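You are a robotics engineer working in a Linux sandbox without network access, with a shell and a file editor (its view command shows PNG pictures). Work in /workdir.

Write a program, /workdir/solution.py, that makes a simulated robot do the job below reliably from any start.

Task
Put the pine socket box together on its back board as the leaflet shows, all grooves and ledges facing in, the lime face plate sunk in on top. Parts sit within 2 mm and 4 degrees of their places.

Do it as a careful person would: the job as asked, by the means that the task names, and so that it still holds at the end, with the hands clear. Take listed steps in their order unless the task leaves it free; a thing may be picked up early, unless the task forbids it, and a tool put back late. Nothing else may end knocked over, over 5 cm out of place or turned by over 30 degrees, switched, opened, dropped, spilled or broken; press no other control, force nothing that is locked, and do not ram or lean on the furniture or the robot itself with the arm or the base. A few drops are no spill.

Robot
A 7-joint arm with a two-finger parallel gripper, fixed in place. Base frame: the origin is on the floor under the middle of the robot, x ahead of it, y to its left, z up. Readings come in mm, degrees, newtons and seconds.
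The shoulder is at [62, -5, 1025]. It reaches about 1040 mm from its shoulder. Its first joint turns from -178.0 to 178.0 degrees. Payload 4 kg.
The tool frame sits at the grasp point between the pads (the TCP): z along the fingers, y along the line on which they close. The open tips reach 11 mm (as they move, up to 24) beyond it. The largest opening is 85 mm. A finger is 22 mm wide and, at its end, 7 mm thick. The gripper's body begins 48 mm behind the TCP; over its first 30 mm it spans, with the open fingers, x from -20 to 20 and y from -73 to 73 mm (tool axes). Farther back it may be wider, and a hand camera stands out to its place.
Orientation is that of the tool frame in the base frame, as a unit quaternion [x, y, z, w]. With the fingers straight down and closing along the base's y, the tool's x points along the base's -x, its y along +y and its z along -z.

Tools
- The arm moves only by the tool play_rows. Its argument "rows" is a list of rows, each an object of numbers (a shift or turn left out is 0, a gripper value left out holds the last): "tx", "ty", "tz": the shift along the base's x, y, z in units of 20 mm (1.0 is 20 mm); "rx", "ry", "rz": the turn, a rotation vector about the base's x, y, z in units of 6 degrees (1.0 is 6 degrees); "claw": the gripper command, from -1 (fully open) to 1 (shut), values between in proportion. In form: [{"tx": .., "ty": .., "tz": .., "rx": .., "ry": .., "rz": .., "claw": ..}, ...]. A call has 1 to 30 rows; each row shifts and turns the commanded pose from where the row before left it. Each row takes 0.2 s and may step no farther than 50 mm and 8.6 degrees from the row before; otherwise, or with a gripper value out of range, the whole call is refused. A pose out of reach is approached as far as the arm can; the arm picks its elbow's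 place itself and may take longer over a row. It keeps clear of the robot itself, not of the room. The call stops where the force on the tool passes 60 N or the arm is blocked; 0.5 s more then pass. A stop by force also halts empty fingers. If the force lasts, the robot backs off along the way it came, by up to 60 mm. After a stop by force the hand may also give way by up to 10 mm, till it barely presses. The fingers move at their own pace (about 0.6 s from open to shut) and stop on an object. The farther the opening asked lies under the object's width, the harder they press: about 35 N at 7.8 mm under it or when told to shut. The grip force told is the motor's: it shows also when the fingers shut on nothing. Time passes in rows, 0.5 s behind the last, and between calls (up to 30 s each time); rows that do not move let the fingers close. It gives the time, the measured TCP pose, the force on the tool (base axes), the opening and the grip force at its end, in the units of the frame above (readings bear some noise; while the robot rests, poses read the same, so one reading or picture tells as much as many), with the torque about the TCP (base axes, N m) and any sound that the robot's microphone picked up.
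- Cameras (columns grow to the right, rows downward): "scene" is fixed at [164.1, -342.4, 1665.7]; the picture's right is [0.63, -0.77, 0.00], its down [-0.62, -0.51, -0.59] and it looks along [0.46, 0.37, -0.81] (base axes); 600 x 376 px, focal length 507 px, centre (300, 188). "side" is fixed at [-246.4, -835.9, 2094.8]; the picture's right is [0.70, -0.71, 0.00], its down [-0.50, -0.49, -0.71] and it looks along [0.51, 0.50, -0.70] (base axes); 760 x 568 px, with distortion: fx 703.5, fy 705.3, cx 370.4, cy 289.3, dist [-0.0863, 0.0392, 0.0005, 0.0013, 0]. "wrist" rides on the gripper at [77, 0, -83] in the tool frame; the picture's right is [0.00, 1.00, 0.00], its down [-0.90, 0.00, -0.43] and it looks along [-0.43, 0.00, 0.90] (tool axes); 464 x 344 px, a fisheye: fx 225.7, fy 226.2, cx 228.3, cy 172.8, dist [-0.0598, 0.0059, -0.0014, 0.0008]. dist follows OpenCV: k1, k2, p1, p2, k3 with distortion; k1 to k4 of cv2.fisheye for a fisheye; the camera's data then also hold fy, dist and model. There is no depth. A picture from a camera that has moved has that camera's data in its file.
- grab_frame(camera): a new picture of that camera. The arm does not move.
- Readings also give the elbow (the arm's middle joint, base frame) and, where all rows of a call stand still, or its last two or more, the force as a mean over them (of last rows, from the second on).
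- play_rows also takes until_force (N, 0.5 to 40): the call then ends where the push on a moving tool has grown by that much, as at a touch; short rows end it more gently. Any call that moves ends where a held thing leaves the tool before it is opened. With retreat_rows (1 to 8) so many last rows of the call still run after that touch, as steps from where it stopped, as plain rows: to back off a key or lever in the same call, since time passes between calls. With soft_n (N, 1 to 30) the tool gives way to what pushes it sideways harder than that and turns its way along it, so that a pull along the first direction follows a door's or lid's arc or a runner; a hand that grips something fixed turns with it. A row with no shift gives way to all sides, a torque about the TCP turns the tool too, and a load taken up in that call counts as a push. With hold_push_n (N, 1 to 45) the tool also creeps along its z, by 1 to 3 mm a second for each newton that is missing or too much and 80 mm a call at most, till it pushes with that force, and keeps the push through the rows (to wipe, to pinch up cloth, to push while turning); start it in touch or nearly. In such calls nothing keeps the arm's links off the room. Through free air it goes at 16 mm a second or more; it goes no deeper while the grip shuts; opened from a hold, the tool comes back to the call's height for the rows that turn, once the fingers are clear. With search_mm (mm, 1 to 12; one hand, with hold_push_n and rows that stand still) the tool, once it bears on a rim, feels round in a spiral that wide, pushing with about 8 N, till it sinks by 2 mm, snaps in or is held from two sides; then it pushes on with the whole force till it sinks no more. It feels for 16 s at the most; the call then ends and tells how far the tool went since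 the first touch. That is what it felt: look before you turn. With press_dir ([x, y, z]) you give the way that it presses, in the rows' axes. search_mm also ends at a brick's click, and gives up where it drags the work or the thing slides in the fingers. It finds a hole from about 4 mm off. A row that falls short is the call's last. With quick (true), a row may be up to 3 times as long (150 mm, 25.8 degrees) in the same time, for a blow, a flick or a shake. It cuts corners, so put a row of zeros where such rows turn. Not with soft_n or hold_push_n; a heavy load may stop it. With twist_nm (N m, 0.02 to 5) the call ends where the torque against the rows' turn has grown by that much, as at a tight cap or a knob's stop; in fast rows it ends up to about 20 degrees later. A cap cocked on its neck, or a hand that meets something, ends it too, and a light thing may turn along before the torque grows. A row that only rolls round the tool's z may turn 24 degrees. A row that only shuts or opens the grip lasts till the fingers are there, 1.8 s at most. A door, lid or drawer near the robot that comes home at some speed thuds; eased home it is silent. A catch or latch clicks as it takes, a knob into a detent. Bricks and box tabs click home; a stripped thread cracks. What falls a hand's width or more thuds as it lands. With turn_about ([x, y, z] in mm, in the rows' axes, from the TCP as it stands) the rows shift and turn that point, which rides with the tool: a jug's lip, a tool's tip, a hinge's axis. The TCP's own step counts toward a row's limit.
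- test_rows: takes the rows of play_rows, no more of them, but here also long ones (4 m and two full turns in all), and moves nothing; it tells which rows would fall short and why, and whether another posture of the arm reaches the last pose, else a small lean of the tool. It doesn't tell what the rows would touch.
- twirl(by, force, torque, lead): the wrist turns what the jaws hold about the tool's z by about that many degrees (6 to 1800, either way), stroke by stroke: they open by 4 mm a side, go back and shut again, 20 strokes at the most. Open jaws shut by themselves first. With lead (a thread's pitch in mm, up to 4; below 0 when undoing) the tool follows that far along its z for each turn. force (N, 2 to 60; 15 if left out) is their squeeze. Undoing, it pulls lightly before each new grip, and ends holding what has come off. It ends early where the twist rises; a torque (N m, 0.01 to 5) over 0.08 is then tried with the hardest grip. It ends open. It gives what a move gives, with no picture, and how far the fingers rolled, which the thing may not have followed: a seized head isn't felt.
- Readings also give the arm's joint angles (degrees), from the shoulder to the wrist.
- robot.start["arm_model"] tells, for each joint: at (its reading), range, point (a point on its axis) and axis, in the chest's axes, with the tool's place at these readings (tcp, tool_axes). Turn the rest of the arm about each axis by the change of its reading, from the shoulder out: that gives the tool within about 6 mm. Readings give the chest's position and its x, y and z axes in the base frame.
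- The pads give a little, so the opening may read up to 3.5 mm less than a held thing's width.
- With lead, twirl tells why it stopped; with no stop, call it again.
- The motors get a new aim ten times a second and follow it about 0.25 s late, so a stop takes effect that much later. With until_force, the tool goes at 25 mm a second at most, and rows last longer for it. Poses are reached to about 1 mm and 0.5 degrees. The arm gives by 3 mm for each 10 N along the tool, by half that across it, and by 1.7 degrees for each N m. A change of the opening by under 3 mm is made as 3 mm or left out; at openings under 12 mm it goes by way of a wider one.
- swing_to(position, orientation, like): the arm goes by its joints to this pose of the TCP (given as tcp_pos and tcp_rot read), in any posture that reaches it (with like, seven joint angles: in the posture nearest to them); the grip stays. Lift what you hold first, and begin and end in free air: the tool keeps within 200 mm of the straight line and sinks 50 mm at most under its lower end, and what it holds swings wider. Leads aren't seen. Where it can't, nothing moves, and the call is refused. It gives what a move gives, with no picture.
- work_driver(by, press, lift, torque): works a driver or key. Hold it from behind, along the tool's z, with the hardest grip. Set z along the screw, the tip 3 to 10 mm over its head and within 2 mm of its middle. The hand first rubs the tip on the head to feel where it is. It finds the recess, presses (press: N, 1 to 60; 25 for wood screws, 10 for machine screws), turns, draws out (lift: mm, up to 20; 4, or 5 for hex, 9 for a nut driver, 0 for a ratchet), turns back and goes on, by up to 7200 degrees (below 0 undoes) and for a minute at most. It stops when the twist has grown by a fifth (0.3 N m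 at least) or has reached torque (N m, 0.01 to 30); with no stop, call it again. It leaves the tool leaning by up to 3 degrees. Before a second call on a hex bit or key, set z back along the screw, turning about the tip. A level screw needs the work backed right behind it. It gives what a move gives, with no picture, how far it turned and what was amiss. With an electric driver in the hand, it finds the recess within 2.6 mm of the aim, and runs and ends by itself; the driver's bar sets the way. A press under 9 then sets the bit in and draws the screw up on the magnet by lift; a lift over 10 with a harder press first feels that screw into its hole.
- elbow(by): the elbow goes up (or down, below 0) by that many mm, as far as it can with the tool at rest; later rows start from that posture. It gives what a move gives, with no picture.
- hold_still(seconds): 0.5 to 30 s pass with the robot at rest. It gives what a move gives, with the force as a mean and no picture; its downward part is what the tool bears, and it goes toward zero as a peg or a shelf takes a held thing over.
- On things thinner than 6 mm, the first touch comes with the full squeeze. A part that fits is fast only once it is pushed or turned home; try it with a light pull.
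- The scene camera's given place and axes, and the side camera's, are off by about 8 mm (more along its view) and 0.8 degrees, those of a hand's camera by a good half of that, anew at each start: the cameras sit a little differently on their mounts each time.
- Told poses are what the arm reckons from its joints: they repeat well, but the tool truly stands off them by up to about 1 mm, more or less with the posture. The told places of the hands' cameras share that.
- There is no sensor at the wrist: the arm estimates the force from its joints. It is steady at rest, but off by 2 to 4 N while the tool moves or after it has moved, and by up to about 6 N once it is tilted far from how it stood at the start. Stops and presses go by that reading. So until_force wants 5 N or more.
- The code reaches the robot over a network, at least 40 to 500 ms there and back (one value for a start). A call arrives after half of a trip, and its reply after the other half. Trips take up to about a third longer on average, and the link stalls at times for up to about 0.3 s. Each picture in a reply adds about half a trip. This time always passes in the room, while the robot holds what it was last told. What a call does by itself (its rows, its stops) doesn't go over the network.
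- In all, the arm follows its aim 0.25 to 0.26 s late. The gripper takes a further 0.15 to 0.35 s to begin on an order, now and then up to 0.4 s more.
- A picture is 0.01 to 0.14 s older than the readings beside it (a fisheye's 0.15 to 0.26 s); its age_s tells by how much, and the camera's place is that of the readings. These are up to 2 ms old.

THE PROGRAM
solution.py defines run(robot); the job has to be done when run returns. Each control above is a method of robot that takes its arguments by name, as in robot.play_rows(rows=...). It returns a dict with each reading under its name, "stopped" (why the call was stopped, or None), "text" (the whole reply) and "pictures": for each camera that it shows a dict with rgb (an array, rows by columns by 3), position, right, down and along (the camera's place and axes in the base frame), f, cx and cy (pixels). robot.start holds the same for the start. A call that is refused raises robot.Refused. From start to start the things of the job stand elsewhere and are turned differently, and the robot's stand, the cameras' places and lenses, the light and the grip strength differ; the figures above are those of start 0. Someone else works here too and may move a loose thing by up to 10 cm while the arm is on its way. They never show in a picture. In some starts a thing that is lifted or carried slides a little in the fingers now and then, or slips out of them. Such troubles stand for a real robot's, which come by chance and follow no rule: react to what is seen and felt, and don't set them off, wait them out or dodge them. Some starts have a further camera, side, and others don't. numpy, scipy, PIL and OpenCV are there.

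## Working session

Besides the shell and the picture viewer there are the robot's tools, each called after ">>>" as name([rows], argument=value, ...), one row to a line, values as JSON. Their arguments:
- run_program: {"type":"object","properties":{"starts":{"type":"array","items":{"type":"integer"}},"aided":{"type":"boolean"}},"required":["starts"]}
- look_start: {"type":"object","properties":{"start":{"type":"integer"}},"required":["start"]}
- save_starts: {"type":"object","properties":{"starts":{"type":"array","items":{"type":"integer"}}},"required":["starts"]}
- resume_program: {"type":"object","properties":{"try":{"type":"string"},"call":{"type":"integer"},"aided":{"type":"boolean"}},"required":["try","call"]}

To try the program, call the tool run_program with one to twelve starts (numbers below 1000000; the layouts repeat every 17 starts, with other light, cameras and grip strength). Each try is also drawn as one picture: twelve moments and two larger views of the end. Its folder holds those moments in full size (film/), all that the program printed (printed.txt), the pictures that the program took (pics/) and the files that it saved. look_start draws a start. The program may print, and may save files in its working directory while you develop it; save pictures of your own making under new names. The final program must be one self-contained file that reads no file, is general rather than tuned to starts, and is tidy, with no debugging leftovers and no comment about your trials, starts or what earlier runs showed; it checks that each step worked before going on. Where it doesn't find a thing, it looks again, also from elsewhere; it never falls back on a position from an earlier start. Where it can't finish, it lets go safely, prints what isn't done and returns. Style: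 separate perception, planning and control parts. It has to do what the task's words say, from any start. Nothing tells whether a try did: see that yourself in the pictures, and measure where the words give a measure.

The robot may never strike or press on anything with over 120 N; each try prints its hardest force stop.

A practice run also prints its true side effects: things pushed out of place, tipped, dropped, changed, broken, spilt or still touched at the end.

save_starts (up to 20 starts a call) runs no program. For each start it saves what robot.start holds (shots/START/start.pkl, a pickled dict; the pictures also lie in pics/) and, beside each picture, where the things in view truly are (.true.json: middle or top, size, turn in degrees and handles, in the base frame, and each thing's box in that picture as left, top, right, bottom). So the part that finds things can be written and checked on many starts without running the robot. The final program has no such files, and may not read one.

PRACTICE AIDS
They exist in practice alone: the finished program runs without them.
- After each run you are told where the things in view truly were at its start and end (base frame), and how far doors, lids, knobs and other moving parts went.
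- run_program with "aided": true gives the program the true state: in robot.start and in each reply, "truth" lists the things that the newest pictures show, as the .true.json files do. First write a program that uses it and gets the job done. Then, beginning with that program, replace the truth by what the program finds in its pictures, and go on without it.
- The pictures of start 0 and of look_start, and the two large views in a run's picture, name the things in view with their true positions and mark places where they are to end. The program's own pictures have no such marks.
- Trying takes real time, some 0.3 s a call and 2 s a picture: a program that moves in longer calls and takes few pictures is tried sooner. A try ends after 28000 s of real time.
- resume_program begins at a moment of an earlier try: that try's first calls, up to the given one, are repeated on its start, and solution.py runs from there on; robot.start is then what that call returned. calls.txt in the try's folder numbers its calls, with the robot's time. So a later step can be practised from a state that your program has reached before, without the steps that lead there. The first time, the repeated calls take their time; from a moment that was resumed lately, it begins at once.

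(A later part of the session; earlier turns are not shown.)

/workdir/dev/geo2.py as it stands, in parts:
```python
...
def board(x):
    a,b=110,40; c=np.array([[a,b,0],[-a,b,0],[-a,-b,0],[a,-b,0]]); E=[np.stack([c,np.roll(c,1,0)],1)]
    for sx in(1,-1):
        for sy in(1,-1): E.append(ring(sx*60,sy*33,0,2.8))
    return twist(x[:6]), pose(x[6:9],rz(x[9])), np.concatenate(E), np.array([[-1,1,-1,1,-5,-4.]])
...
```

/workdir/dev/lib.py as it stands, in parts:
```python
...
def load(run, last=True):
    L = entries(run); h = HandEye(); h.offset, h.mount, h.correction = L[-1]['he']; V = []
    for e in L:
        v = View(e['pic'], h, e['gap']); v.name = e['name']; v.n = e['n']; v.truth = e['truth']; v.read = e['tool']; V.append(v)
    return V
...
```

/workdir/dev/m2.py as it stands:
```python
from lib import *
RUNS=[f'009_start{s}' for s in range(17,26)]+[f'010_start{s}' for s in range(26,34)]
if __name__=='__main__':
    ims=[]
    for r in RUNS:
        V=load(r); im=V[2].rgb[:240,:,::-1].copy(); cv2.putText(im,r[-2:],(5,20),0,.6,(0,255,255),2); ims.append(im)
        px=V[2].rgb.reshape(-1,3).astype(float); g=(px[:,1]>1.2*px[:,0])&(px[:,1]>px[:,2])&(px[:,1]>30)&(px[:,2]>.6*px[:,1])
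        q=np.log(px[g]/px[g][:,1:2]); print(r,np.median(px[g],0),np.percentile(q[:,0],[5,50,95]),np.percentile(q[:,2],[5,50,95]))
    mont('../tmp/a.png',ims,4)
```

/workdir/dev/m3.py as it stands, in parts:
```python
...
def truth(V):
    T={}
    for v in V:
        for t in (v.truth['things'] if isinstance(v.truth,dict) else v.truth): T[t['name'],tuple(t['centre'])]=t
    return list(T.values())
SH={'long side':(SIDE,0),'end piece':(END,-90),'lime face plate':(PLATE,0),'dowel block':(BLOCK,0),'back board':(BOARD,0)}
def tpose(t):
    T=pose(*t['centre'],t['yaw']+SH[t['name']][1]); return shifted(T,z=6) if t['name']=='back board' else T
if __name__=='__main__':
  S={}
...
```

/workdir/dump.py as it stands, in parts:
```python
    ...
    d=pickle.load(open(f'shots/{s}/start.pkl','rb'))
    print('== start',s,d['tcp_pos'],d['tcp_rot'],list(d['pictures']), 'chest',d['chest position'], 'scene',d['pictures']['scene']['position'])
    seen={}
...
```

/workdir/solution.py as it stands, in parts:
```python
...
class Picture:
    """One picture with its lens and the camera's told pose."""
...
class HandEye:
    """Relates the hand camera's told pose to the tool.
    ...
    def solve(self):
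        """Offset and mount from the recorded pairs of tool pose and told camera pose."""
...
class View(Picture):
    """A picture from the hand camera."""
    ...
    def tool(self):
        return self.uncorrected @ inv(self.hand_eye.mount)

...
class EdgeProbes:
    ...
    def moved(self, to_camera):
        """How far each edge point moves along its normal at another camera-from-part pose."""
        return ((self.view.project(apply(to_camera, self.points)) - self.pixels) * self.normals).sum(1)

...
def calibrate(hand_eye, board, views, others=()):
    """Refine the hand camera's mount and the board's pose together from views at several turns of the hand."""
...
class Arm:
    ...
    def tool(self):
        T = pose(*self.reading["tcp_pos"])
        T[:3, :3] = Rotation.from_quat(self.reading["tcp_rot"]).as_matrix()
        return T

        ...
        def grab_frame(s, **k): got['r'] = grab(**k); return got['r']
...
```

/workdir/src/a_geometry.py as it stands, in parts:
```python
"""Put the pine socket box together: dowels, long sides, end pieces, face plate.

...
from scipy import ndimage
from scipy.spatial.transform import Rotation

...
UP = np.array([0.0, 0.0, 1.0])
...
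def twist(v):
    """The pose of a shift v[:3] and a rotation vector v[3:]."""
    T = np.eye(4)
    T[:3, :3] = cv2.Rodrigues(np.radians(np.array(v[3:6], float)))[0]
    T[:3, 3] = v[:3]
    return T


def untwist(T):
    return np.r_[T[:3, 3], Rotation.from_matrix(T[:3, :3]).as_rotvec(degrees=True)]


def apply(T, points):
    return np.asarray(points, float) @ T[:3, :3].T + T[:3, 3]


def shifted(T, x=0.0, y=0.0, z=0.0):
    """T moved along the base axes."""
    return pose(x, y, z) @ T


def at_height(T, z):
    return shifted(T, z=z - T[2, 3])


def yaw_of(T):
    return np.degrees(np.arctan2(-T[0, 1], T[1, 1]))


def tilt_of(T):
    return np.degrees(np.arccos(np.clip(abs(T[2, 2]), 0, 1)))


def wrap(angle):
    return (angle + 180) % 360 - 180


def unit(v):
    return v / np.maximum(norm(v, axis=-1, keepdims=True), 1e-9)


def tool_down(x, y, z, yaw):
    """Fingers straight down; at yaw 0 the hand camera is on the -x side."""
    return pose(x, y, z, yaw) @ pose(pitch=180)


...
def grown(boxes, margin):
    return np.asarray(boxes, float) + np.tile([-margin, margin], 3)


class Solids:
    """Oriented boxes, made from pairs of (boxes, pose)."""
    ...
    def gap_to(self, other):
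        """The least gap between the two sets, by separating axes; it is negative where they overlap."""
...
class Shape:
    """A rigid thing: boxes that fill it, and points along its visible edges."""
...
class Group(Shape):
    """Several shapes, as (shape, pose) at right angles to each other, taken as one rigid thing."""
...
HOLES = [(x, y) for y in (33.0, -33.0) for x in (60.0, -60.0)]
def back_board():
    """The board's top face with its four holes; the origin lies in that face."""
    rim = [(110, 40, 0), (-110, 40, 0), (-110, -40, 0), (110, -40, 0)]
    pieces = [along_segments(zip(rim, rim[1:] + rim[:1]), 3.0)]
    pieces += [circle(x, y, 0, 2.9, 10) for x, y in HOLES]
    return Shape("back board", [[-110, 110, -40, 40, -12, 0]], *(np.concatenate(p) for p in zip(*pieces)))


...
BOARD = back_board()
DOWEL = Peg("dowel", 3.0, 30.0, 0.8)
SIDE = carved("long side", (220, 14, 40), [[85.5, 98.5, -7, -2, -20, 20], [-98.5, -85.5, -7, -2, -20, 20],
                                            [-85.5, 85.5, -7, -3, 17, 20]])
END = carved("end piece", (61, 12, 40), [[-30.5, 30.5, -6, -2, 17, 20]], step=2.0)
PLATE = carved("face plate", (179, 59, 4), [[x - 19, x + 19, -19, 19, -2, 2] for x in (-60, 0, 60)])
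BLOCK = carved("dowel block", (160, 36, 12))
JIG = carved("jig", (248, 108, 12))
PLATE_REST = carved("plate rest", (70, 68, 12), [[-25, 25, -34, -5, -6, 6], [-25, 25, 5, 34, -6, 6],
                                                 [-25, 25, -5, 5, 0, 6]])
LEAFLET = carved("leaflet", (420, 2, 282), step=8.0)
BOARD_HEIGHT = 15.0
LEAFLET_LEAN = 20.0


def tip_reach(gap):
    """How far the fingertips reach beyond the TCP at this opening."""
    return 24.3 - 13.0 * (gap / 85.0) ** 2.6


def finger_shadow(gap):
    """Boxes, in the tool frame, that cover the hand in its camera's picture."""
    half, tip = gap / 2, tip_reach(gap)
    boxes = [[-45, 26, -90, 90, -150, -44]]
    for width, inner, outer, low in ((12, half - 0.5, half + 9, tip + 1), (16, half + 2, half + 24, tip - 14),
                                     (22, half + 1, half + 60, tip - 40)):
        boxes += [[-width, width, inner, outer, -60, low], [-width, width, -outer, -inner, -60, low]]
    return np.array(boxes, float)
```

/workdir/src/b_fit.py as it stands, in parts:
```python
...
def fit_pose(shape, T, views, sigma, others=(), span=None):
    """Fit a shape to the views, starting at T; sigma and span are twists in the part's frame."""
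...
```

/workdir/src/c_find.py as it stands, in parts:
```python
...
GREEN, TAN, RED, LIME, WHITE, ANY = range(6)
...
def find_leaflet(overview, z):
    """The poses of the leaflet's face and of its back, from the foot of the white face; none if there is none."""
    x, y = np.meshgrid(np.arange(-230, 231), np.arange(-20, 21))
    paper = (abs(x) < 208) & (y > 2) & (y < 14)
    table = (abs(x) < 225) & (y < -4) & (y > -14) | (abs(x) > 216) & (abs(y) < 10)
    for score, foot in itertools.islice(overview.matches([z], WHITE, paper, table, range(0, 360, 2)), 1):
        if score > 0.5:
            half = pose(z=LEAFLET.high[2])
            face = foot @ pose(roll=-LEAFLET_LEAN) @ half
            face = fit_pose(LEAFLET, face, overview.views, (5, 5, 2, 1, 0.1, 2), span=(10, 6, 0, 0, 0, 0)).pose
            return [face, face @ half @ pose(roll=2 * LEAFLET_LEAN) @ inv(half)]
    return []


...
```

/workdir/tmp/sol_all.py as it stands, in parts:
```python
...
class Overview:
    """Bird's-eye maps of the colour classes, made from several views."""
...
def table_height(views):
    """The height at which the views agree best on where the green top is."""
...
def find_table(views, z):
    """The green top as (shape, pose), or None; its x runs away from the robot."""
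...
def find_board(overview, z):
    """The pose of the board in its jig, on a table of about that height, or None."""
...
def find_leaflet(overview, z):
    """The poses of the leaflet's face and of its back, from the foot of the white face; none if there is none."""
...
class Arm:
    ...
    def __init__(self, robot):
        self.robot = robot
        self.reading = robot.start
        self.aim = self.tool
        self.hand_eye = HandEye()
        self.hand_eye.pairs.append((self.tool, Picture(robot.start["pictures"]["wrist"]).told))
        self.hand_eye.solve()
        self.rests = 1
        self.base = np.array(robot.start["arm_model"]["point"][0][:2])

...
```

```bash
cd /workdir && python3 - <<'EOF'
p='src/c_find.py'; s=open(p).read()
s=s.replace('''            face = fit_pose(LEAFLET, face, overview.views, (5, 5, 2, 1, 0.1, 2), span=(10, 6, 0, 0, 0, 0)).pose
''','')
open(p,'w').write(s)
EOF
cat > src/d_plan.py <<'EOF'


# ======================================================================
# Planning: the kit, the scene, and where the hand can go
# ======================================================================

@dataclass(eq=False)
class Kind:
    """One sort of part, and how it is held and mounted."""
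    shape: Shape
    colour: int
    rests: list                                # the poses in which it may rest on a top at z = 0
    handed: bool = False                       # whether it has a face that must look into the box
    seats: list = field(default_factory=list)  # its places, in the board's frame
    entry: float = 0.0                         # how far over its seat it first meets the box
    width: float = 0.0                         # what the fingers close on
    opening: float = 0.0                       # the opening with which they come to it
    grips: list = field(default_factory=list)  # (cost, tool pose in the part's frame)
    turns: tuple = (0,)                        # turns about its z that leave it the same

    @property
    def name(self):
        return self.shape.name


def grips(shape, depth, yaws, offsets, x=0.0):
    """Grips from above that reach that deep, shifted along the tool's x and pitched about the pads."""
    pads = shape.high[2] - depth / 2
    return [(0.5 * rank + abs(pitch) / 10,
             tool_down(x, 0, pads, yaw) @ pose(offset, pitch=pitch) @ pose(z=depth / 2 - tip_reach(0)))
            for yaw in yaws for rank, offset in enumerate(offsets) for pitch in (0, 8, -8, 16, -16, 25, -25)]


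BLOCKS = Kind(BLOCK, TAN, [pose(z=6)])
DOWELS = Kind(DOWEL, TAN, [], seats=[pose(x, y, 6) for x, y in HOLES], entry=9, width=6, opening=24,
              grips=grips(DOWEL, 15, [0], [0]), turns=tuple(range(0, 360, 30)))
SIDES = Kind(SIDE, RED, [pose(z=20)], True, [pose(0, -33, 20, 180), pose(0, 33, 20)], 21, 14, 38,
             grips(SIDE, 20, [0, 180], [15, 30, -10, -30]))
ENDS = Kind(END, TAN, [pose(z=20)], True, [pose(-92, 0, 20, 90), pose(92, 0, 20, -90)], 40, 12, 34,
            grips(END, 20, [0, 180], [0, 8, -8]))
PLATES = Kind(PLATE, LIME, [pose(z=14), pose(z=2)], False, [pose(z=39)], 3, 22, 34,
              grips(PLATE, 7, [90, 270], [0], x=30), (0, 180))
STEPS = DOWELS, SIDES, ENDS, PLATES
BLOCK_HOLES = [pose(x, 0, 13) for x in (-60, -20, 20, 60)]


@dataclass(eq=False)
class Thing:
    kind: Kind
    local: np.ndarray      # its pose on its carrier, or in the base frame if it has none
    carrier: object = None  # the board, the dowel block or the arm
    seat: int = None       # which of its kind's seats it sits in

    @property
    def pose(self):
        return self.local if self.carrier is None else self.carrier.pose @ self.local

    def put(self, local, carrier=None, seat=None):
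        self.local, self.carrier, self.seat = local, carrier, seat


class Scene:
    """What is known of the table and of the things on it."""

    def __init__(self):
        self.table = None
        self.leaflet = []
        self.board = None
        self.plate_rest = None
        self.things = []

    @property
    def level(self):
        return self.table[1][2, 3]

    @property
    def region(self):
        corners = apply(self.table[1], self.table[0].corners)[:, :2]
        return corners.min(0) - 30, corners.max(0) + 30

    def loose(self, kind):
        return [t for t in self.things if t.kind is kind and t.seat is None]

    def mounted(self):
        return [t for t in self.things if t.seat is not None]

    def empty_seats(self, kind):
        return sorted(set(range(len(kind.seats))) - {t.seat for t in self.things if t.kind is kind})

    def box(self, but=()):
        """The board with what is mounted on it, as one shape."""
        return Group("box", [(BOARD, np.eye(4))] + [(t.kind.shape, t.local) for t in self.mounted() if t not in but])

    def bodies(self, but=()):
        """(shape, pose) of all that stands on the table, less the things given and what they carry."""
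        found = [(LEAFLET, T) for T in self.leaflet]
        found += [(t.kind.shape, t.pose) for t in self.things if t not in but and t.carrier not in but]
        if self.board not in but:
            found += [(BOARD, self.board.pose), (JIG, self.board.pose @ pose(z=JIG.high[2] - BOARD_HEIGHT))]
        if self.plate_rest is not None:
            found.append((PLATE_REST, self.plate_rest))
        return found

    def obstacles(self, but=()):
        """All that the hand must keep off, with the wall behind the table and the room beyond its ends."""
        table, T = self.table
        x, y = table.high[:2]
        room = np.array([[x, x + 200, -y - 400, y + 400, -60, 900], [-x, x, y + 35, y + 400, -60, 280],
                         [-x, x, -y - 400, -y - 35, -60, 280]])
        return Solids([(table.boxes, T), (room, T)] + [
            (grown(shape.boxes, 6) if shape is LEAFLET else shape.boxes if shape is PLATE_REST else shape.hull, at)
            for shape, at in self.bodies(but)])


@dataclass
class Transfer:
    """How to take a thing to a goal."""
    cost: float
    thing: Thing
    grip: np.ndarray   # the tool's pose in the thing's frame, once it is held
    pick: np.ndarray   # the tool's pose when the fingers close
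    goal: np.ndarray   # the thing's pose at the end


class Planner:
    """Finds tool poses and ways between them that are in reach and clear of the scene."""

    HOVER = 65.0
    MARGIN = 20.0

    def __init__(self, start, scene):
        self.scene = scene
        model = start["arm_model"]
        joints = np.array(model["point"])
        self.base = joints[0, :2] + start["chest position"][:2]
        self.shoulder = np.r_[self.base, joints[1, 2] + start["chest position"][2]]
        self.span = norm(joints[3] - joints[1]) + norm(joints[5] - joints[3]) - 9
        self.hand_length = norm(joints[5] - model["tcp"])

    def bearing(self, T):
        return np.degrees(np.arctan2(*(T[:2, 3] - self.base)[::-1]))

    def wrist_turn(self, T):
        """About the angle of the last joint."""
        return wrap(yaw_of(T) - self.bearing(T) - 180)

    def slack(self, T):
        """How much farther the arm could stretch at this pose."""
        return self.span - norm(T[:3, 3] - self.hand_length * T[:3, 2] - self.shoulder)

    def strain(self, T):
        """A cost for nearing the arm's limits; infinite beyond them."""
        slack, turn = self.slack(T), abs(self.wrist_turn(T))
        if not 0 < slack < 450 or turn > 165:
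            return np.inf
        return max(0, 25 - slack) / 10 + max(0, turn - 140) / 20

    def toward_base(self, T, distance):
        return shifted(T, *(distance * unit(self.base - T[:2, 3])))

    def pulled_in(self, T):
        for distance in range(0, 400, 10):
            if self.slack(self.toward_base(T, distance)) > 0:
                return self.toward_base(T, distance)
        return T

    def path(self, start, goal, step):
        """Poses along a straight line; the hand turns the way that keeps the last joint in its range."""
        yaw0, yaw1 = (self.bearing(T) + 180 + self.wrist_turn(T) for T in (start, goal))
        lean0, lean1 = (untwist(pose(yaw=-yaw) @ T @ pose(pitch=180)) * [0, 0, 0, 1, 1, 1]
                        for yaw, T in ((yaw0, start), (yaw1, goal)))
        shift = goal[:3, 3] - start[:3, 3]
        count = int(np.ceil(max(norm(shift) / step, (abs(yaw1 - yaw0) + norm(lean1 - lean0)) / 8, 1)))
        return [pose(*(start[:3, 3] + t * shift), yaw0 + t * (yaw1 - yaw0))
                @ twist(lean0 + t * (lean1 - lean0)) @ pose(pitch=180) for t in np.arange(1, count + 1) / count]

    @staticmethod
    def clearance(poses, gap, obstacles, held=None):
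        """The least gap between the obstacles and the hand, with what it holds, over some tool poses."""
        hand = hand_boxes(gap)
        return min(Solids([(hand, T)] + ([(held.kind.shape.hull, T @ held.local)] if held else [])).gap_to(obstacles)
                   for T in poses)

    def route(self, start, goal, gap, held=None):
        """Poses that lead up, across and down to the goal, or None."""
        obstacles = self.scene.obstacles(but=[held])
        floor = min(self.clearance([start, goal], gap, obstacles, held), 1) - 1
        best, least = None, np.inf
        for rise, pull in sorted(itertools.product((0, 25, 60, 120, 220), (0, 90, 200)), key=sum):
            if rise + pull >= least:
                break
            up, over = (self.pulled_in(at_height(T, max(start[2, 3], goal[2, 3]) + rise)) for T in (start, goal))
            stops = [up, self.toward_base(up, pull), self.toward_base(over, pull), over]
            across = [T for a, b in zip(stops, stops[1:]) if not np.allclose(a, b) for T in self.path(a, b, 25)]
            path = self.path(start, up, 20) + across + self.path(over, goal, 20)
            room = self.clearance(across + [up], gap, obstacles, held)
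            cost = rise + pull + 20 * max(0, self.MARGIN - room)
            if cost < least and max(map(self.slack, path)) < 480 and self.clearance(path, gap, obstacles, held) > floor:
                best, least = path, cost
        return best

    def viewpoint(self, point, offset, yaw, gap):
        """A free tool pose near that yaw, with the camera looking at the point from about that offset; or None."""
        options = []
        outward = np.r_[unit(point[:2] - self.base), 0]
        for turn, pitch in itertools.product(range(-180, 180, 30), (0, -20, 20, 40)):
            R = (tool_down(0, 0, 0, yaw + turn) @ pose(pitch=pitch))[:3, :3]
            for lift, pull in itertools.product((0, 40, 100), (0, 50, 120, 220)):
                ray = -(offset + lift * UP - pull * outward)
                x, y, z = ray @ R
                aside = np.degrees([np.arctan2(-x, z), np.arctan2(y, np.hypot(x, z))]) - [10, 0]
                T = np.eye(4)
                T[:3, :3], T[:3, 3] = R, point - ray - R @ HAND_CAMERA
                options.append((np.square(aside / [16, 35]).sum() + abs(turn) / 60 + abs(pitch) / 40
                                + (lift + pull) / 40 + self.strain(T), T))
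        obstacles = self.scene.obstacles()
        for cost, T in sorted(options, key=lambda option: option[0]):
            if np.isfinite(cost) and self.clearance([T], gap, obstacles) > self.MARGIN:
                return T
        return None

    def station_cost(self, T, gap, rise, obstacles):
        """The cost of working at a tool pose and of coming down to it from that high."""
        poses = [T, shifted(T, z=rise / 2), shifted(T, z=rise)]
        strain = max(map(self.strain, poses))
        room = self.clearance(poses, gap, obstacles) if np.isfinite(strain) else 0
        return strain + max(0, 6 - room) / 2 if room > 0.3 else np.inf

    def placing(self, kind, grip, goal, obstacles):
        """(cost, pose) of the best way round to set a part at the goal with this grip."""
        options = []
        for turn in kind.turns:
            T = goal @ pose(yaw=turn)
            camera = apply(T @ grip, HAND_CAMERA)
            options.append((self.station_cost(T @ grip, kind.width + 14, kind.entry + 30, obstacles)
                            + norm((camera - self.scene.board.pose[:3, 3])[:2]) / 100, T))
        return min(options, key=lambda option: option[0])

    def picking(self, thing, grip, tool, obstacles):
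        """(cost, tool pose) of the best way to take a thing with this grip.

        Where it is too far off to be taken squarely, the hand leans and the closing pads right it.
        """
        pads = pose(z=tip_reach(0) - 10)
        for leans in ((0,), (10, -10), (18, -18)) if thing.kind.handed else ((0,),):
            options = []
            for turn, lean in itertools.product(thing.kind.turns, leans):
                T = thing.pose @ pose(yaw=turn) @ grip @ pads @ pose(roll=lean) @ inv(pads)
                cost = self.station_cost(T, thing.kind.opening, self.HOVER, obstacles) + abs(lean) / 2
                options.append((cost + abs(self.wrist_turn(T) - self.wrist_turn(tool)) / 400, T))
            best = min(options, key=lambda option: option[0])
            if np.isfinite(best[0]):
                break
        return best

    def transfer(self, thing, goal, tool):
        """The cheapest transfer of a thing to the goal, the tool being where it is; or None."""
        obstacles = self.scene.obstacles(but=[thing])
        best = None
        for cost, grip in sorted(thing.kind.grips, key=lambda option: option[0]):
            if best and cost >= best.cost:
                break
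            pick_cost, pick = self.picking(thing, grip, tool, obstacles)
            if np.isfinite(pick_cost):
                place_cost, placed = self.placing(thing.kind, grip, goal, obstacles)
                if cost + pick_cost + place_cost < (best.cost if best else np.inf):
                    best = Transfer(cost + pick_cost + place_cost, thing, grip, pick, placed)
        return best

    def next_mount(self, kind, tool):
        """(thing, seat) to do next, such that the other things of the kind also suit the seats that are left."""
        things, seats = self.scene.loose(kind), self.scene.empty_seats(kind)
        if not kind.handed:
            return things[0], seats[0]
        plans = [[self.transfer(t, self.scene.board.pose @ kind.seats[s], tool) for s in seats] for t in things]
        costs = np.array([[plan.cost if plan else 100 for plan in row] for row in plans])
        row, column = min(zip(*linear_sum_assignment(costs)), key=lambda pair: costs[pair])
        return things[row], seats[column]

    def free_spots(self, thing):
        """Upright poses on the bare table with room all round, the nearest to the thing first."""
        table, T = self.scene.table
        others = Solids([(shape.hull, at) for shape, at in self.scene.bodies(but=[thing])])
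        ticks = [np.arange(40 - half, half - 40, 30) for half in table.high[:2]]
        spots = apply(T, [(x, y, 0) for x, y in itertools.product(*ticks)])
        for spot in sorted(spots, key=lambda p: norm(p - thing.pose[:3, 3]) + max(0, norm(p[:2] - self.base) - 550)):
            for yaw in range(0, 360, 45):
                at = pose(*spot, yaw) @ pose(z=-thing.kind.shape.low[2])
                on_table = np.all(abs(apply(inv(T) @ at, thing.kind.shape.corners))[:, :2] < table.high[:2] - 20)
                if on_table and Solids([(thing.kind.shape.hull, at)]).gap_to(others) > 30:
                    yield at
EOF
python3 - <<'EOF'
p='/workdir/src/a_geometry.py'; s=open(p).read()
s=s.replace("from scipy.spatial.transform","from scipy.optimize import linear_sum_assignment\nfrom scipy.spatial.transform")
s=s.replace('''def finger_shadow(gap):''','''def hand_boxes(gap):
    """Boxes, in the tool frame, that hold the fingers, the gripper, its camera and the wrist."""
    half, tip = gap / 2, tip_reach(gap)
    boxes = [[-20, 20, -73, 73, -78, -48], [-48, 48, -48, 48, -360, -72], [20, 102, -25, 25, -125, -62]]
    for width, inner, outer, low in ((11, half, half + 7.5, tip), (14, half + 2, half + 17, tip - 15),
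                                     (20, half, min(half + 42, 73), tip - 37)):
        boxes += [[-width, width, inner, outer, -48, low], [-width, width, -outer, -inner, -48, low]]
    return np.array(boxes, float)


def finger_shadow(gap):''')
s=s.replace("LEAFLET_LEAN = 20.0\n","LEAFLET_LEAN = 20.0\nHAND_CAMERA = np.array([77.0, 0.0, -83.0])\n")
open(p,'w').write(s)
EOF
cat > dev/m7.py <<'EOF'
from m3 import *
import time, pickle
from multiprocessing import Pool
def scene_of(r):
    V=load(r); TT=truth(V); b=[tpose(t) for t in TT if t['name']=='back board'][0]
    S=Scene(); S.board=Thing(None,b); S.table=(Shape('t',[[-218,218,-474,474,-60,0]],None,None),pose(b[0,3]-4,b[1,3]+110,740))
    lt=[t for t in TT if 'leaflet' in t['name']][0]; foot=pose(*lt['centre'][:2],740,lt['yaw'])@pose(y=-95); half=pose(z=141); face=foot@pose(roll=-20)@half; S.leaflet=[face,face@half@pose(roll=40)@inv(half)]
    for t in TT:
        k={'long side':SIDES,'end piece':ENDS,'lime face plate':PLATES,'dowel block':BLOCKS}.get(t['name'])
        if k:
            th=Thing(k,tpose(t)); S.things.append(th)
            if k is BLOCKS: S.things+=[Thing(DOWELS,h,th) for h in BLOCK_HOLES]
            if k is PLATES: S.plate_rest=th.pose@pose(z=-8)
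    return S
def one(r):
    S=scene_of(r); P=Planner(pickle.load(open('/workdir/shots/0/start.pkl','rb')),S); tool=tool_down(500,0,950,180); out=r[-2:]+':'; t0=time.time()
    for k in STEPS:
        while S.loose(k):
            th,seat=P.next_mount(k,tool); p=P.transfer(th,S.board.pose@k.seats[seat],tool)
            if p:
                r1=P.route(tool,shifted(p.pick,z=65),k.opening); th.put(inv(p.grip),Thing(None,p.pick)); tool=shifted(p.goal@p.grip,z=k.entry+25); r2=P.route(shifted(p.pick,z=30),tool,k.width,th)
                out+=f' {k.name[0]}{p.cost:.1f}/{tilt_of(p.pick):.0f}/{len(r1) if r1 else "X"},{len(r2) if r2 else "X"}'
            else: out+=f' {k.name}NONE'
            th.put(k.seats[seat],S.board,seat)
    return out+' %.0fs'%(time.time()-t0)
if __name__=='__main__':
  with Pool(2) as p:
    for o in p.imap(one,RUNS): print(o)
EOF
cd dev && OMP_NUM_THREADS=1 python3 m7.py
```

```text
17: d0.1/0/9,18 d0.1/0/12,32 d0.1/0/12,26 d0.1/0/9,17 l1.1/0/13,13 l1.6/0/13,38 e1.6/0/21,19 e8.5/19/21,26 f1.8/0/21,24 3s
18: d0.1/0/11,18 d0.1/0/11,32 d0.1/0/10,27 d0.1/0/7,17 l1.2/0/14,13 l2.0/0/18,19 e1.2/0/14,19 e1.4/0/12,14 f1.8/0/21,23 2s
19: d0.2/0/12,16 d0.6/0/13,34 d0.1/0/11,25 d0.1/0/8,19 l1.2/0/13,17 l2.3/8/15,17 e1.5/0/13,33 e10.4/18/24,27 f1.8/0/19,17 3s
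20: d0.2/0/15,11 d0.1/0/10,31 d0.1/0/10,23 d0.1/0/7,16 l1.2/0/15,15 l1.1/0/28,27 e1.7/0/26,17 e3.8/16/10,18 f1.7/0/25,25 3s
21: d0.1/0/13,20 d0.1/0/11,35 d0.1/0/9,25 d0.1/0/7,17 l1.2/0/14,17 l1.8/8/14,17 e1.6/0/26,21 e2.2/8/16,17 f1.8/0/24,24 2s
22: d0.7/0/12,20 d0.3/0/10,30 d0.1/0/11,28 d0.1/0/8,19 l1.2/0/15,34 l1.8/0/15,19 e1.5/0/14,9 e1.5/0/21,25 f1.8/0/18,19 2s
23: d1.7/8/11,17 d0.5/0/12,31 d0.2/0/11,25 d0.1/0/7,16 l1.2/0/17,35 l2.9/8/16,15 e1.3/0/23,30 e2.3/8/20,21 f2.9/8/25,24 3s
24: d0.2/0/11,23 d0.1/0/11,32 d0.1/0/11,31 d0.1/0/7,18 l1.2/0/18,16 l1.7/0/12,19 e2.4/8/33,19 e5.7/16/12,17 f1.8/0/19,23 3s
25: d0.1/0/9,19 d0.1/0/11,33 d0.1/0/10,26 d0.1/0/7,18 l1.2/0/13,15 l1.9/8/13,18 e2.1/8/12,16 e4.0/25/15,13 f1.8/0/21,26 3s
26: d1.4/0/12,18 d0.1/0/13,36 d0.1/0/10,25 d0.1/0/9,19 l1.8/8/13,14 l2.4/8/13,17 e1.4/0/14,19 e1.5/0/26,20 f1.9/0/22,22 2s
27: d0.2/0/14,13 d1.5/0/10,29 d0.1/0/11,24 d0.1/0/9,18 l1.1/0/16,21 l12.9/18/15,13 e1.4/0/17,33 e1.3/0/16,17 f1.8/0/20,17 3s
28: d0.1/0/10,18 d0.1/0/11,34 d0.1/0/10,25 d0.1/0/7,19 l1.1/0/14,18 l1.1/0/15,14 e1.2/0/11,17 e3.6/8/17,19 f1.9/0/27,26 2s
29: d0.1/0/10,17 d0.1/0/13,39 d0.1/0/11,25 d0.1/0/9,20 l1.2/0/12,14 l1.9/8/19,21 e1.6/0/27,17 end pieceNONE f1.8/0/28,26 3s
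30: d1.4/0/11,20 d0.2/0/11,30 d0.1/0/12,27 d0.1/0/9,15 l2.7/0/19,17 l3.3/25/16,16 e1.4/0/17,16 e5.4/0/13,26 f1.7/0/24,24 3s
31: d0.1/0/9,19 d0.1/0/10,31 d0.1/0/12,26 d0.1/0/8,16 l1.2/0/15,17 l2.0/0/38,38 e1.2/0/18,23 e1.5/0/17,19 f1.7/0/20,22 2s
32: d0.2/0/13,23 d0.1/0/10,31 d0.2/0/12,31 d0.1/0/7,16 l1.2/0/18,16 l1.9/8/14,17 e1.3/0/11,17 end pieceNONE f2.4/0/34,34 2s
33: d0.1/0/9,18 d0.1/0/12,36 d0.1/0/13,24 d0.1/0/9,17 l1.1/0/18,34 l1.2/0/14,14 e1.9/8/9,15 e2.9/0/18,24 f1.8/0/20,22 3s
```

```bash
cd /workdir && python3 - <<'EOF'
p='src/d_plan.py'; s=open(p).read()
s+='''
    def toward(self, thing, goal, tool):
        """The transfer to make next: to the goal, or to a spot on the table from which that is much easier."""
        best = self.transfer(thing, goal, tool)
        least = best.cost if best else np.inf
        if least > 6 and thing.kind.rests:
            here = thing.local, thing.carrier, thing.seat
            for spot in itertools.islice(self.free_spots(thing), 24):
                thing.put(spot)
                second = self.transfer(thing, goal, tool)
                thing.put(*here)
                first = second and second.cost < 4 and self.transfer(thing, spot, tool)
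                if first and first.cost + second.cost < least:
                    best, least = first, first.cost + second.cost
                    best.final = False
        return best
'''
s=s.replace('''    goal: np.ndarray   # the thing's pose at the end
''','''    goal: np.ndarray   # the thing's pose at the end
    final: bool = True  # False if the goal is only a spot on the table, for a new grip
''')
open(p,'w').write(s)
EOF
cat > src/e_arm.py <<'EOF'


# ======================================================================
# Control: the arm
# ======================================================================

class Setback(Exception):
    """A step went wrong; it can be tried again."""


class Stuck(Exception):
    """The job can't be finished."""


class Arm:
    """Moves the tool and keeps track of the pose that it was last told."""

    def __init__(self, robot, planner):
        self.robot, self.planner = robot, planner
        self.reading = robot.start
        self.aim = self.pose
        self.hand_eye = HandEye()
        self.hand_eye.pairs.append((self.pose, Picture(robot.start["pictures"]["wrist"]).told))
        self.hand_eye.solve()

    @property
    def pose(self):
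        T = pose(*self.reading["tcp_pos"])
        T[:3, :3] = Rotation.from_quat(self.reading["tcp_rot"]).as_matrix()
        return T

    @property
    def gap(self):
        return self.reading["finger_gap"]

    @property
    def force(self):
        return np.array(self.reading["wrist_force"], float)

    def wait(self, seconds):
        self.reading = self.robot.hold_still(seconds=seconds)

    def view(self):
        """A picture from the hand camera, taken once the tool has come to rest in free air."""
        self.wait(1.0)
        self.aim = self.pose
        view = View(self.robot.grab_frame(camera="wrist")["pictures"]["wrist"], self.hand_eye, self.gap)
        self.hand_eye.pairs.append((self.pose, view.told))
        return view

    def play(self, path, gap=None, **options):
        """Run through the poses of a path. Returns why the arm stopped early, or None."""
        for first in range(0, len(path), 30):
            poses = [self.aim] + path[first:first + 30]
            rows = []
            for a, b in zip(poses, poses[1:]):
                values = np.r_[(b - a)[:3, 3] / 20, untwist(b @ inv(a))[3:] / 6]
                rows.append(dict(zip(("tx", "ty", "tz", "rx", "ry", "rz"), map(float, values))))
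                if gap is not None:
                    rows[-1]["claw"] = float(np.clip(1 - gap / 42.5, -1, 1))
            self.reading = self.robot.play_rows(rows=rows, **options)
            self.aim = poses[-1]
            stop = self.reading["stopped"] or ("out of reach" if "out of reach" in self.reading["text"] else None)
            if stop or "hold_push_n" in options:
                self.aim = self.pose
                return stop
        return None

    def move(self, goal, step=20.0, **options):
        """Go straight to the goal."""
        return self.play(self.planner.path(self.aim, goal, step), **options)

    def home_in(self, goal):
        """Come down to a goal in free air in stages, each making up for what the last one missed."""
        for above in (2.0, 1.0, 0.0):
            self.move(shifted(goal, z=above), step=3.0)
            self.wait(0.5)
            self.aim = self.pose

    def grip(self, gap):
        self.play([self.aim], gap)

    def centre_wrist(self, height):
        """Rise to that height and turn the last joint to the middle of its range."""
        self.move(at_height(self.aim, height), gap=85)
        start, turn = self.aim, -self.reading["joint angles"][6]
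        count = int(abs(turn) / 8) + 1
        self.play([start @ pose(yaw=-turn * (k + 1) / count) for k in range(count)])
EOF
cat > src/f_job.py <<'EOF'


# ======================================================================
# Control: the job
# ======================================================================

LIKELY = 0.5
SURVEY_HEIGHT = 1060.0
SURVEY_ARCS = ((470, 35, (44, 22, 0, -22, -44)), (540, 20, (-60, -35, -10, 10, 35, 60)))
CALIBRATION_LOOKS = (((40, -20, 170), 90), ((-20, -50, 190), 135), ((-60, 0, 150), 180),
                     ((20, 50, 155), 180), ((40, 20, 155), 270), ((-30, 40, 190), 240))


class Job:
    """Looks the table over, then mounts the parts one by one and checks each."""

    def __init__(self, robot):
        self.scene = Scene()
        self.planner = Planner(robot.start, self.scene)
        self.arm = Arm(robot, self.planner)
        self.held = None
        self.mislaid = []

    # ---- going and looking

    def go(self, goal, gap=None):
        """Go to a pose in free air, round whatever is in the way."""
        path = self.planner.route(self.arm.aim, goal, max(self.arm.gap, gap or 0), self.held)
        if path is None:
            raise Setback("there is no free way for the hand")
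        stop = self.arm.play(path, gap)
        self.check_grip()
        if stop:
            raise Setback(f"the arm was stopped: {stop}")

    def look(self, point, offset, yaw=None):
        """A list of one view of a point from about that offset; empty if there is no room for the hand."""
        yaw = yaw_of(self.arm.aim) if yaw is None else yaw
        T = self.planner.viewpoint(np.array(point), np.array(offset), yaw, self.arm.gap)
        if T is None:
            return []
        self.go(T)
        return [self.arm.view()]

    def sweep(self, aside):
        """Views of the whole table, from points shifted that far from the robot's side of it."""
        table, T = self.scene.table
        stations = apply(T, [(0, y, 0) for y in np.linspace(-1, 1, 5) * (table.high[1] - 110)])
        if norm(stations[0] - self.arm.aim[:3, 3]) > norm(stations[-1] - self.arm.aim[:3, 3]):
            stations = stations[::-1]
        return [view for point in stations for view in self.look(point, (aside[0], aside[1], 290), 180)]

    # ---- finding

    def survey(self):
        """Find the table, the leaflet, the board and the parts, and calibrate the hand camera on the board."""
        scene, arm = self.scene, self.arm
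        arm.centre_wrist(SURVEY_HEIGHT)
        views = []
        for radius, pitch, bearings in SURVEY_ARCS:
            for bearing in bearings:
                arm.move(pose(*self.planner.base, 0, bearing) @ tool_down(radius, 0, SURVEY_HEIGHT, 180)
                         @ pose(pitch=pitch), step=40)
                views.append(arm.view())
            arm.hand_eye.solve()
            scene.table = find_table(views, table_height(views))
            board = scene.table and find_board(Overview(views, *scene.region), scene.level)
            if board is not None:
                break
        else:
            raise Stuck("the back board was not found")
        scene.board = Thing(None, board)
        scene.leaflet = find_leaflet(Overview(views, *scene.region), scene.level)
        views += self.calibrate_on_board()
        scene.table = find_table(views, scene.board.pose[2, 3] - BOARD_HEIGHT)
        scene.leaflet = find_leaflet(Overview(views, *scene.region), scene.level) or scene.leaflet
        self.take_stock(views)

    def calibrate_on_board(self):
        board, views = self.scene.board, []
        for lift in (0, 25):
            for offset, yaw in CALIBRATION_LOOKS:
                views += self.look(board.pose[:3, 3], offset + lift * UP, yaw)
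            for _ in range(2):
                fit = calibrate(self.arm.hand_eye, board.pose, views)
                board.put(fit.pose)
            if fit.support > 0.75:
                return views
        raise Stuck("the back board could not be measured")

    def take_stock(self, views):
        """Find every loose part, looking from further places while some are missing."""
        wanted = {BLOCKS: 1, PLATES: 1, SIDES: 2, ENDS: 2}
        for aside in ((-40, 0), (-130, 70), (0, -70)):
            views = views + self.sweep(aside)
            for kind, count in wanted.items():
                missing = count - len(self.scene.loose(kind))
                found = self.find(kind, views, self.scene.region, missing, rests=kind.rests[:1]) if missing else []
                for T in found:
                    self.enter(Thing(kind, T))
            if all(len(self.scene.loose(kind)) == count for kind, count in wanted.items()):
                return

    def enter(self, thing):
        self.scene.things.append(thing)
        if thing.kind is BLOCKS:
            self.scene.things += [Thing(DOWELS, hole, thing) for hole in BLOCK_HOLES]
        if thing.kind is PLATES:
            self.scene.plate_rest = at_height(thing.pose, self.scene.level + PLATE_REST.high[2])

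    def find(self, kind, views, region, count=1, but=(), rests=None):
        """The poses of up to count things of a kind that lie on the table within the region."""
        others = self.scene.bodies(but)
        found = [match for rest in rests or kind.rests
                 for match in find_things(kind, shifted(rest, z=self.scene.level), views, region, others, count)]
        return [T for score, T in sorted(found, key=lambda match: -match[0])[:count] if score > LIKELY]

    def spot(self, thing, views, radius):
        """Look for a loose thing in the views, round where it was. Returns whether it was found."""
        middle = thing.pose[:2, 3]
        radius += thing.kind.shape.high[0]
        for T in self.find(thing.kind, views, (middle - radius, middle + radius), but=[thing]):
            same = min((T @ pose(yaw=yaw) for yaw in ((0,) if thing.kind.handed else (0, 180))),
                       key=lambda option: norm(untwist(inv(thing.pose) @ option)[3:]))
            thing.put(same)
            return True
        return False

    def seek(self, thing):
        """Find a thing that is not where it was: first round that place, then on the whole table."""
        point = np.r_[thing.pose[:2, 3], self.scene.level]
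        views = self.look(point, (-60, 70, 250)) + self.look(point, (-20, -70, 250))
        if self.spot(thing, views, 160):
            return
        for aside in ((-40, 0), (-130, 70), (0, -70)):
            views += self.sweep(aside)
            for T in self.find(thing.kind, views, self.scene.region, but=[thing]):
                return thing.put(T)
        raise Stuck(f"the {thing.kind.name} was not found again")

    def inspect(self, thing):
        """Look at a thing from both of its sides, to tell which way its grooves and ledge face."""
        for _ in range(3):
            point, across = thing.pose[:3, 3], thing.pose[:3, 1]
            views = [view for side in (1, -1) for view in self.look(point, 80 * side * across + 165 * UP)]
            if self.spot(thing, views, 30):
                return
            self.seek(thing)

    def track_box(self, views, but=()):
        """Follow the board, which has some play in its jig, by all that shows of the box."""
        board, others = self.scene.board, [(t.kind.shape, t.pose) for t in but]
        fit = fit_pose(self.scene.box(but), board.pose, views, (1, 1, 0.7, 0.05, 0.05, 1), others)
        if fit.support > LIKELY:
            board.put(fit.pose)

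    # ---- holding

    def check_grip(self):
        if self.held and self.arm.gap < self.held.kind.width - 4:
            raise Setback(f"the {self.held.kind.name} is not between the fingers")

    def measure_hold(self, view):
        """Find how the held thing sits between the pads; it may have slid in their plane."""
        thing = self.held
        self.check_grip()
        closing = np.round(abs(thing.local[1, :3]))
        sigma = np.r_[np.where(closing, 0.5, 1.5), np.where(closing, 2, 0.7)]
        others = self.scene.bodies(but=[thing])
        fits = [fit_pose(thing.kind.shape, view.tool @ thing.local, [view], sigma, others, span)
                for span in (None, np.r_[9 * (1 - closing), 9 * closing])]
        fit = fits[1] if fits[1].support > fits[0].support + 0.08 else fits[0]
        if fit.support > 0.4 and thing.kind is not DOWELS:
            thing.put(inv(view.tool) @ fit.pose, self.arm)

    def approach(self, thing, goal):
        """Bring the open fingers just over a thing, following it if it has been moved. Returns the transfer."""
        landmark = thing.carrier if thing.kind is DOWELS else thing
        heights = [Planner.HOVER, 28]
        for _ in range(10):
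            plan = self.planner.toward(thing, goal, self.arm.aim)
            if plan is None:
                raise Stuck(f"the {thing.kind.name} can't be taken from where it is")
            if not heights:
                return plan
            before = landmark.pose
            self.go(shifted(plan.pick, z=heights.pop(0)), thing.kind.opening)
            if not self.spot(landmark, [self.arm.view()], 30):
                self.seek(landmark)
            if norm(untwist(inv(before) @ landmark.pose)) > 8:
                heights = [Planner.HOVER, 28]
                if thing.kind.handed:
                    self.inspect(thing)
        raise Setback(f"the {thing.kind.name} does not stay where it is seen")

    def pick(self, plan):
        arm, thing, kind = self.arm, plan.thing, plan.thing.kind
        self.go(shifted(plan.pick, z=28))
        if arm.move(shifted(plan.pick, z=4), step=5, until_force=8):
            raise Setback(f"the fingers met something on their way to the {kind.name}")
        arm.home_in(plan.pick)
        arm.grip(0)
        hold = inv(plan.grip)
        hold[[0, 2], 3] = (inv(arm.pose) @ thing.pose)[[0, 2], 3]
        if abs(arm.gap - kind.width) > 3:
            raise Setback(f"the fingers missed the {kind.name}")
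        self.held = thing
        thing.put(hold, arm)
        arm.move(shifted(arm.aim, z=14), step=3)
        arm.move(shifted(arm.aim, z=14), step=7)
        self.measure_hold(arm.view())

    def release(self):
        """Take the load off the fingers, open them and rise."""
        arm, thing = self.arm, self.held
        arm.move(at_height(arm.aim, arm.pose[2, 3] + 0.3))
        thing.put(thing.pose)
        self.held = None
        arm.grip(arm.gap + 14)
        arm.move(self.planner.pulled_in(shifted(arm.aim, z=30)), step=8)

    def tool_for(self, goal, height=0.0):
        """The tool's pose that has the held thing that high over the goal."""
        return shifted(goal @ inv(self.held.local), z=height)

    def height_over(self, goal):
        return self.held.pose[2, 3] - goal[2, 3]

    def set_down(self, spot):
        for height in (25, 8):
            self.go(self.tool_for(spot, height))
            self.measure_hold(self.arm.view())
        self.arm.move(self.tool_for(spot, -5), step=2, until_force=6)
        self.release()

    def insert(self, seat):
        """Lower the held part into its seat, given in the board's frame."""
        arm, kind, board = self.arm, self.held.kind, self.scene.board
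        for _ in range(4):
            for height in (25, 7):
                self.go(self.tool_for(board.pose @ seat, kind.entry + height))
                view = arm.view()
                self.measure_hold(view)
                self.track_box([view], but=[self.held])
            goal = board.pose @ seat
            arm.home_in(self.tool_for(goal, kind.entry + 2))
            for search in (False, True, False):
                if search:
                    arm.play([arm.aim] * 2, hold_push_n=10, search_mm=4)
                else:
                    arm.move(shifted(arm.aim, z=-self.height_over(goal) - 5), step=1.5, until_force=6)
                self.check_grip()
                if self.height_over(goal) < 1.3:
                    return
            arm.move(shifted(arm.aim, z=kind.entry + 10 - self.height_over(goal)), step=3)
        raise Setback(f"the {kind.name} does not go in")

    # ---- mounting

    def check_seated(self, thing):
        """Whether a part that has been let go sits in its seat; if not, it counts as loose again."""
        kind, point = thing.kind, thing.pose[:3, 3]
        self.go(self.planner.pulled_in(shifted(self.arm.aim, z=35)))
        views = [self.arm.view()]
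        views += self.look(point, 0.8 * (self.scene.board.pose[:3, 3] - point) + (-50, 0, 160), 180)
        self.track_box(views, but=[thing])
        others = self.scene.bodies(but=[thing])
        fit = fit_pose(kind.shape, thing.pose, views, (2, 2, 2, 2, 2, 2), others)
        return fit

    def mount(self, kind):
        scene = self.scene
        if not scene.loose(kind):
            raise Stuck(f"a {kind.name} is missing")
        if kind.handed and len(scene.loose(kind)) == 2:
            for thing in scene.loose(kind):
                self.inspect(thing)
        thing, seat = self.planner.next_mount(kind, self.arm.aim)
        while True:
            plan = self.approach(thing, scene.board.pose @ kind.seats[seat])
            local = inv(scene.board.pose) @ plan.goal
            self.pick(plan)
            if plan.final:
                break
            self.set_down(plan.goal)
        self.insert(local)
        self.release()
        thing.put(kind.seats[seat], scene.board, seat)
        self.check_seated(thing)

    def assemble(self):
        self.survey()
        for kind in STEPS:
            while self.scene.empty_seats(kind):
                self.mount(kind)
        self.go(self.planner.pulled_in(shifted(self.arm.aim, z=100)))


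def run(robot):
    job = Job(robot)
    try:
        job.assemble()
    except (Stuck, Setback) as trouble:
        print(f"Not finished: {trouble}.")
EOF
cat > dev/dbg.py <<'EOF'


import pickle as _pk, time as _time, traceback as _tb
np.set_printoptions(precision=2, suppress=True, linewidth=200)
_OUT = open("log.txt", "w", buffering=1)
def log(*a): print(*a, file=_OUT)
def P4(T): return np.r_[T[:3, 3], Rotation.from_matrix(T[:3, :3]).as_euler('ZYX', degrees=True)]
_S = dict(n=0, tag='', truth=None, job=None, calls=0, known={}, t=0)
class _Spy:
    def __init__(s, r): s._r = r; s.start = r.start
    def __getattr__(s, k):
        f = getattr(s._r, k)
        def g(**kw):
            r = f(**kw); _S['calls'] += 1; _S['last'] = r; _S['t'] = r.get('time_s', _S['t'])
            if k == 'play_rows':
                extra = [l for l in r['text'].split('\n')[9:] if not l.startswith(('chest', 'joints', 'stopped in', 'elbow')) and l.strip()]
                opt = {a: b for a, b in kw.items() if a != 'rows'}
                if r['stopped'] or extra or opt: log(f"    #{_S['calls']} t={r['time_s']:.0f} {len(kw['rows'])} {opt} p={np.array(r['tcp_pos'])} F={np.array(r['wrist_force'])} gap={r['finger_gap']} {(r['stopped'] or '')[:110]}", str(extra)[:260] if extra else '')
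            return r
        return g
_view0 = Arm.view
def _view(self):
    v = _view0(self); r = _S['last']; data = r["pictures"]["wrist"]; h = self.hand_eye
    v.n = _S['n']; _S['n'] += 1; tr = r.get('truth'); tr = tr['things'] if isinstance(tr, dict) else tr
    _S['truth'] = tr; sc = _S['job'].scene
    with open('views.pkl', 'ab') as f:
        _pk.dump(dict(n=v.n, name=_S['tag'], pic=data, gap=self.gap, tool=self.pose, he=(h.offset, h.mount, h.correction), truth=tr, call=_S['calls'],
                      board=sc.board and sc.board.pose, things=[(t.kind.name, t.pose, t.seat, t is _S['job'].held) for t in sc.things], leaflet=sc.leaflet), f)
    cv2.imwrite(f"v{v.n:03d}_{_S['tag']}.jpg", data['rgb'][:, :, ::-1])
    return v
Arm.view = _view
def _true(thing):
    name = {'face plate': 'lime face plate'}.get(thing.kind.name, thing.kind.name)
    c = [t for t in _S['truth'] or [] if t['name'] == name]
    if not c: return ''
    t = min(c, key=lambda t: norm(np.array(t['centre']) - thing.pose[:3, 3]))
    return f"| true-mine {np.array(t['centre']) - thing.pose[:3, 3]} yaw {wrap(t['yaw'] - (90 if name == 'end piece' else 0) - yaw_of(thing.pose)):.1f} size {t.get('size')}"
def _wrap(cls, name, before=None, after=None, tag=True):
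    f = getattr(cls, name, None)
    if f is None: return
    def g(self, *a, **k):
        old = _S['tag']
        if tag: _S['tag'] = name
        b = before(self, *a, **k) if before else None
        try: r = f(self, *a, **k)
        finally: _S['tag'] = old
        if after: after(self, r, b, *a, **k)
        return r
    setattr(cls, name, g)
_fit0 = fit_pose
_FITS = []
def fit_pose(*a, **k):
    f = _fit0(*a, **k); _FITS.append(f); return f
_ft0 = find_things
def find_things(kind, rest, views, *a):
    r = _ft0(kind, rest, views, *a)
    if r: log(f'    find {kind.name} z{rest[2,3]:.0f} v{views[-1].n}x{len(views)}', ' '.join(f'{s:.2f}@{P4(T)[[0,1,3]].round(1)}' for s, T in r[:3]))
    return r
_job0 = Job.__init__
def _job(self, robot): _S['job'] = self; _job0(self, _Spy(robot))
Job.__init__ = _job
_wrap(Job, 'survey', after=lambda s, r, b: log('survey', P4(s.scene.board.pose), untwist(s.arm.hand_eye.correction), [(t.kind.name, P4(t.pose)[[0, 1, 3]].round()) for t in s.scene.things if t.kind is not DOWELS]))
_wrap(Job, 'mount', before=lambda s, k: log(f"MOUNT {k.name} #{_S['calls']} t={_S['t']:.0f}"))
_wrap(Job, 'spot', before=lambda s, t, *a: t.pose, after=lambda s, r, b, t, *a: log(f'  spot {t.kind.name} {r} moved {P4(inv(b) @ t.pose)[[0,1,2,3]]}', _true(t)), tag=False)
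_wrap(Job, 'seek', before=lambda s, t: log(f"  SEEK {t.kind.name} #{_S['calls']}"))
_wrap(Job, 'inspect'); _wrap(Job, 'approach'); _wrap(Job, 'insert'); _wrap(Job, 'set_down', before=lambda s, T: log('  SETDOWN', P4(T)))
_wrap(Job, 'pick', before=lambda s, p: log(f"  pick #{_S['calls']} cost {p.cost:.1f} final {p.final} at {P4(p.pick @ pose(pitch=180))}"))
_wrap(Job, 'measure_hold', before=lambda s, v: (s.held.local, len(_FITS)), after=lambda s, r, b, v: log(f'  hold v{v.n}', ' '.join(f'{untwist(v.tool[:3,:3].T.shape and inv(b[0]) @ inv(v.tool) @ f.pose)} {f.support:.2f}/{f.count}' for f in _FITS[b[1]:][-2:]), _true(s.held)), tag=False)
_wrap(Job, 'track_box', before=lambda s, *a, **k: s.scene.board.pose, after=lambda s, r, b, *a, **k: log(f'  box {P4(inv(b) @ s.scene.board.pose)[:4]} {_FITS[-1].support:.2f}/{_FITS[-1].count}'), tag=False)
_wrap(Arm, 'home_in', after=lambda s, r, b, g: log('  home_in err', untwist(s.pose @ inv(g))[3:], (s.pose - g)[:3, 3]), tag=False)
_wrap(Job, 'release', before=lambda s: log('  release', P4(inv(s.scene.board.pose) @ s.held.pose), s.arm.force))
_wrap(Job, 'check_seated', before=lambda s, t: t.pose, after=lambda s, r, b, t: log(f'  seated {P4(inv(t.pose) @ _FITS[-1].pose)} {_FITS[-1].support:.2f}/{_FITS[-1].count}', r if isinstance(r, bool) else '', _true(t)))
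for _E in (Setback, Stuck):
    def _init(self, *a, _n=_E.__name__): Exception.__init__(self, *a); log(f"!! {_n} #{_S['calls']} v{_S['n']} t={_S['t']:.0f}", *a)
    _E.__init__ = _init
_run0 = run
def run(robot):
    t0 = _time.time()
    try: _run0(robot)
    except Exception: log('!! EXC', _tb.format_exc()); print(_tb.format_exc()[-600:])
    log(f"END calls {_S['calls']} views {_S['n']} t={_S['t']:.0f} real {_time.time()-t0:.0f}")
EOF
cat > dev/b.sh <<'EOF'
cd /workdir; cat src/*.py dev/dbg.py > solution.py; python3 -m py_compile solution.py
EOF
sh dev/b.sh
```

```text
(no output)
```

>>> run_program(starts=[0], aided=true)

```text
start 0: the program ran to its end; ended at 878 s after 448 calls; force stops 0; side effects: none; picture: runs/012_start0/film.png
truly, at the start (base frame, mm): dowel middle [507.0, -15.0, 759.0], turned -95.0 degrees; dowel middle [504.0, -54.0, 759.0], turned -95.0 degrees; dowel middle [501.0, -94.0, 759.0], turned -95.0 degrees; long side middle [597.0, -189.0, 760.0], turned 166.0 degrees; end piece middle [495.0, 217.0, 760.0], turned 52.0 degrees; long side middle [692.0, -267.0, 760.0], turned 7.0 degrees; end piece middle [647.0, 363.0, 760.0], turned -159.0 degrees; lime face plate middle [580.0, 345.0, 754.0], turned -90.0 degrees; plate rest middle [580.0, 345.0, 746.0], turned -90.0 degrees; dowel block middle [506.0, -35.0, 746.0], turned -95.0 degrees; socket box leaflet middle [781.0, 335.0, 873.0], turned -90.0 degrees
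truly, at the end (base frame, mm): long side middle [632.0, -26.0, 775.0], turned 90.0 degrees; end piece middle [671.0, 70.0, 775.0], turned 86.0 degrees; long side middle [702.0, -24.0, 775.0], turned -91.0 degrees; end piece middle [668.0, -118.0, 775.0], turned -88.0 degrees; lime face plate middle [663.0, -23.0, 795.0], turned -90.0 degrees; dowel block middle [505.0, -35.0, 746.0], turned -95.0 degrees; back board middle [669.0, -25.0, 749.0], turned -90.0 degrees; plate rest middle [580.0, 345.0, 746.0], turned -90.0 degrees; socket box leaflet middle [781.0, 335.0, 873.0], turned -90.0 degrees
truly, parts that move: brown carton right top flap turns from 90 (shut) to 0 (open) degrees: -0 at the start, -0 to -0 on the way, -0 at the end
```

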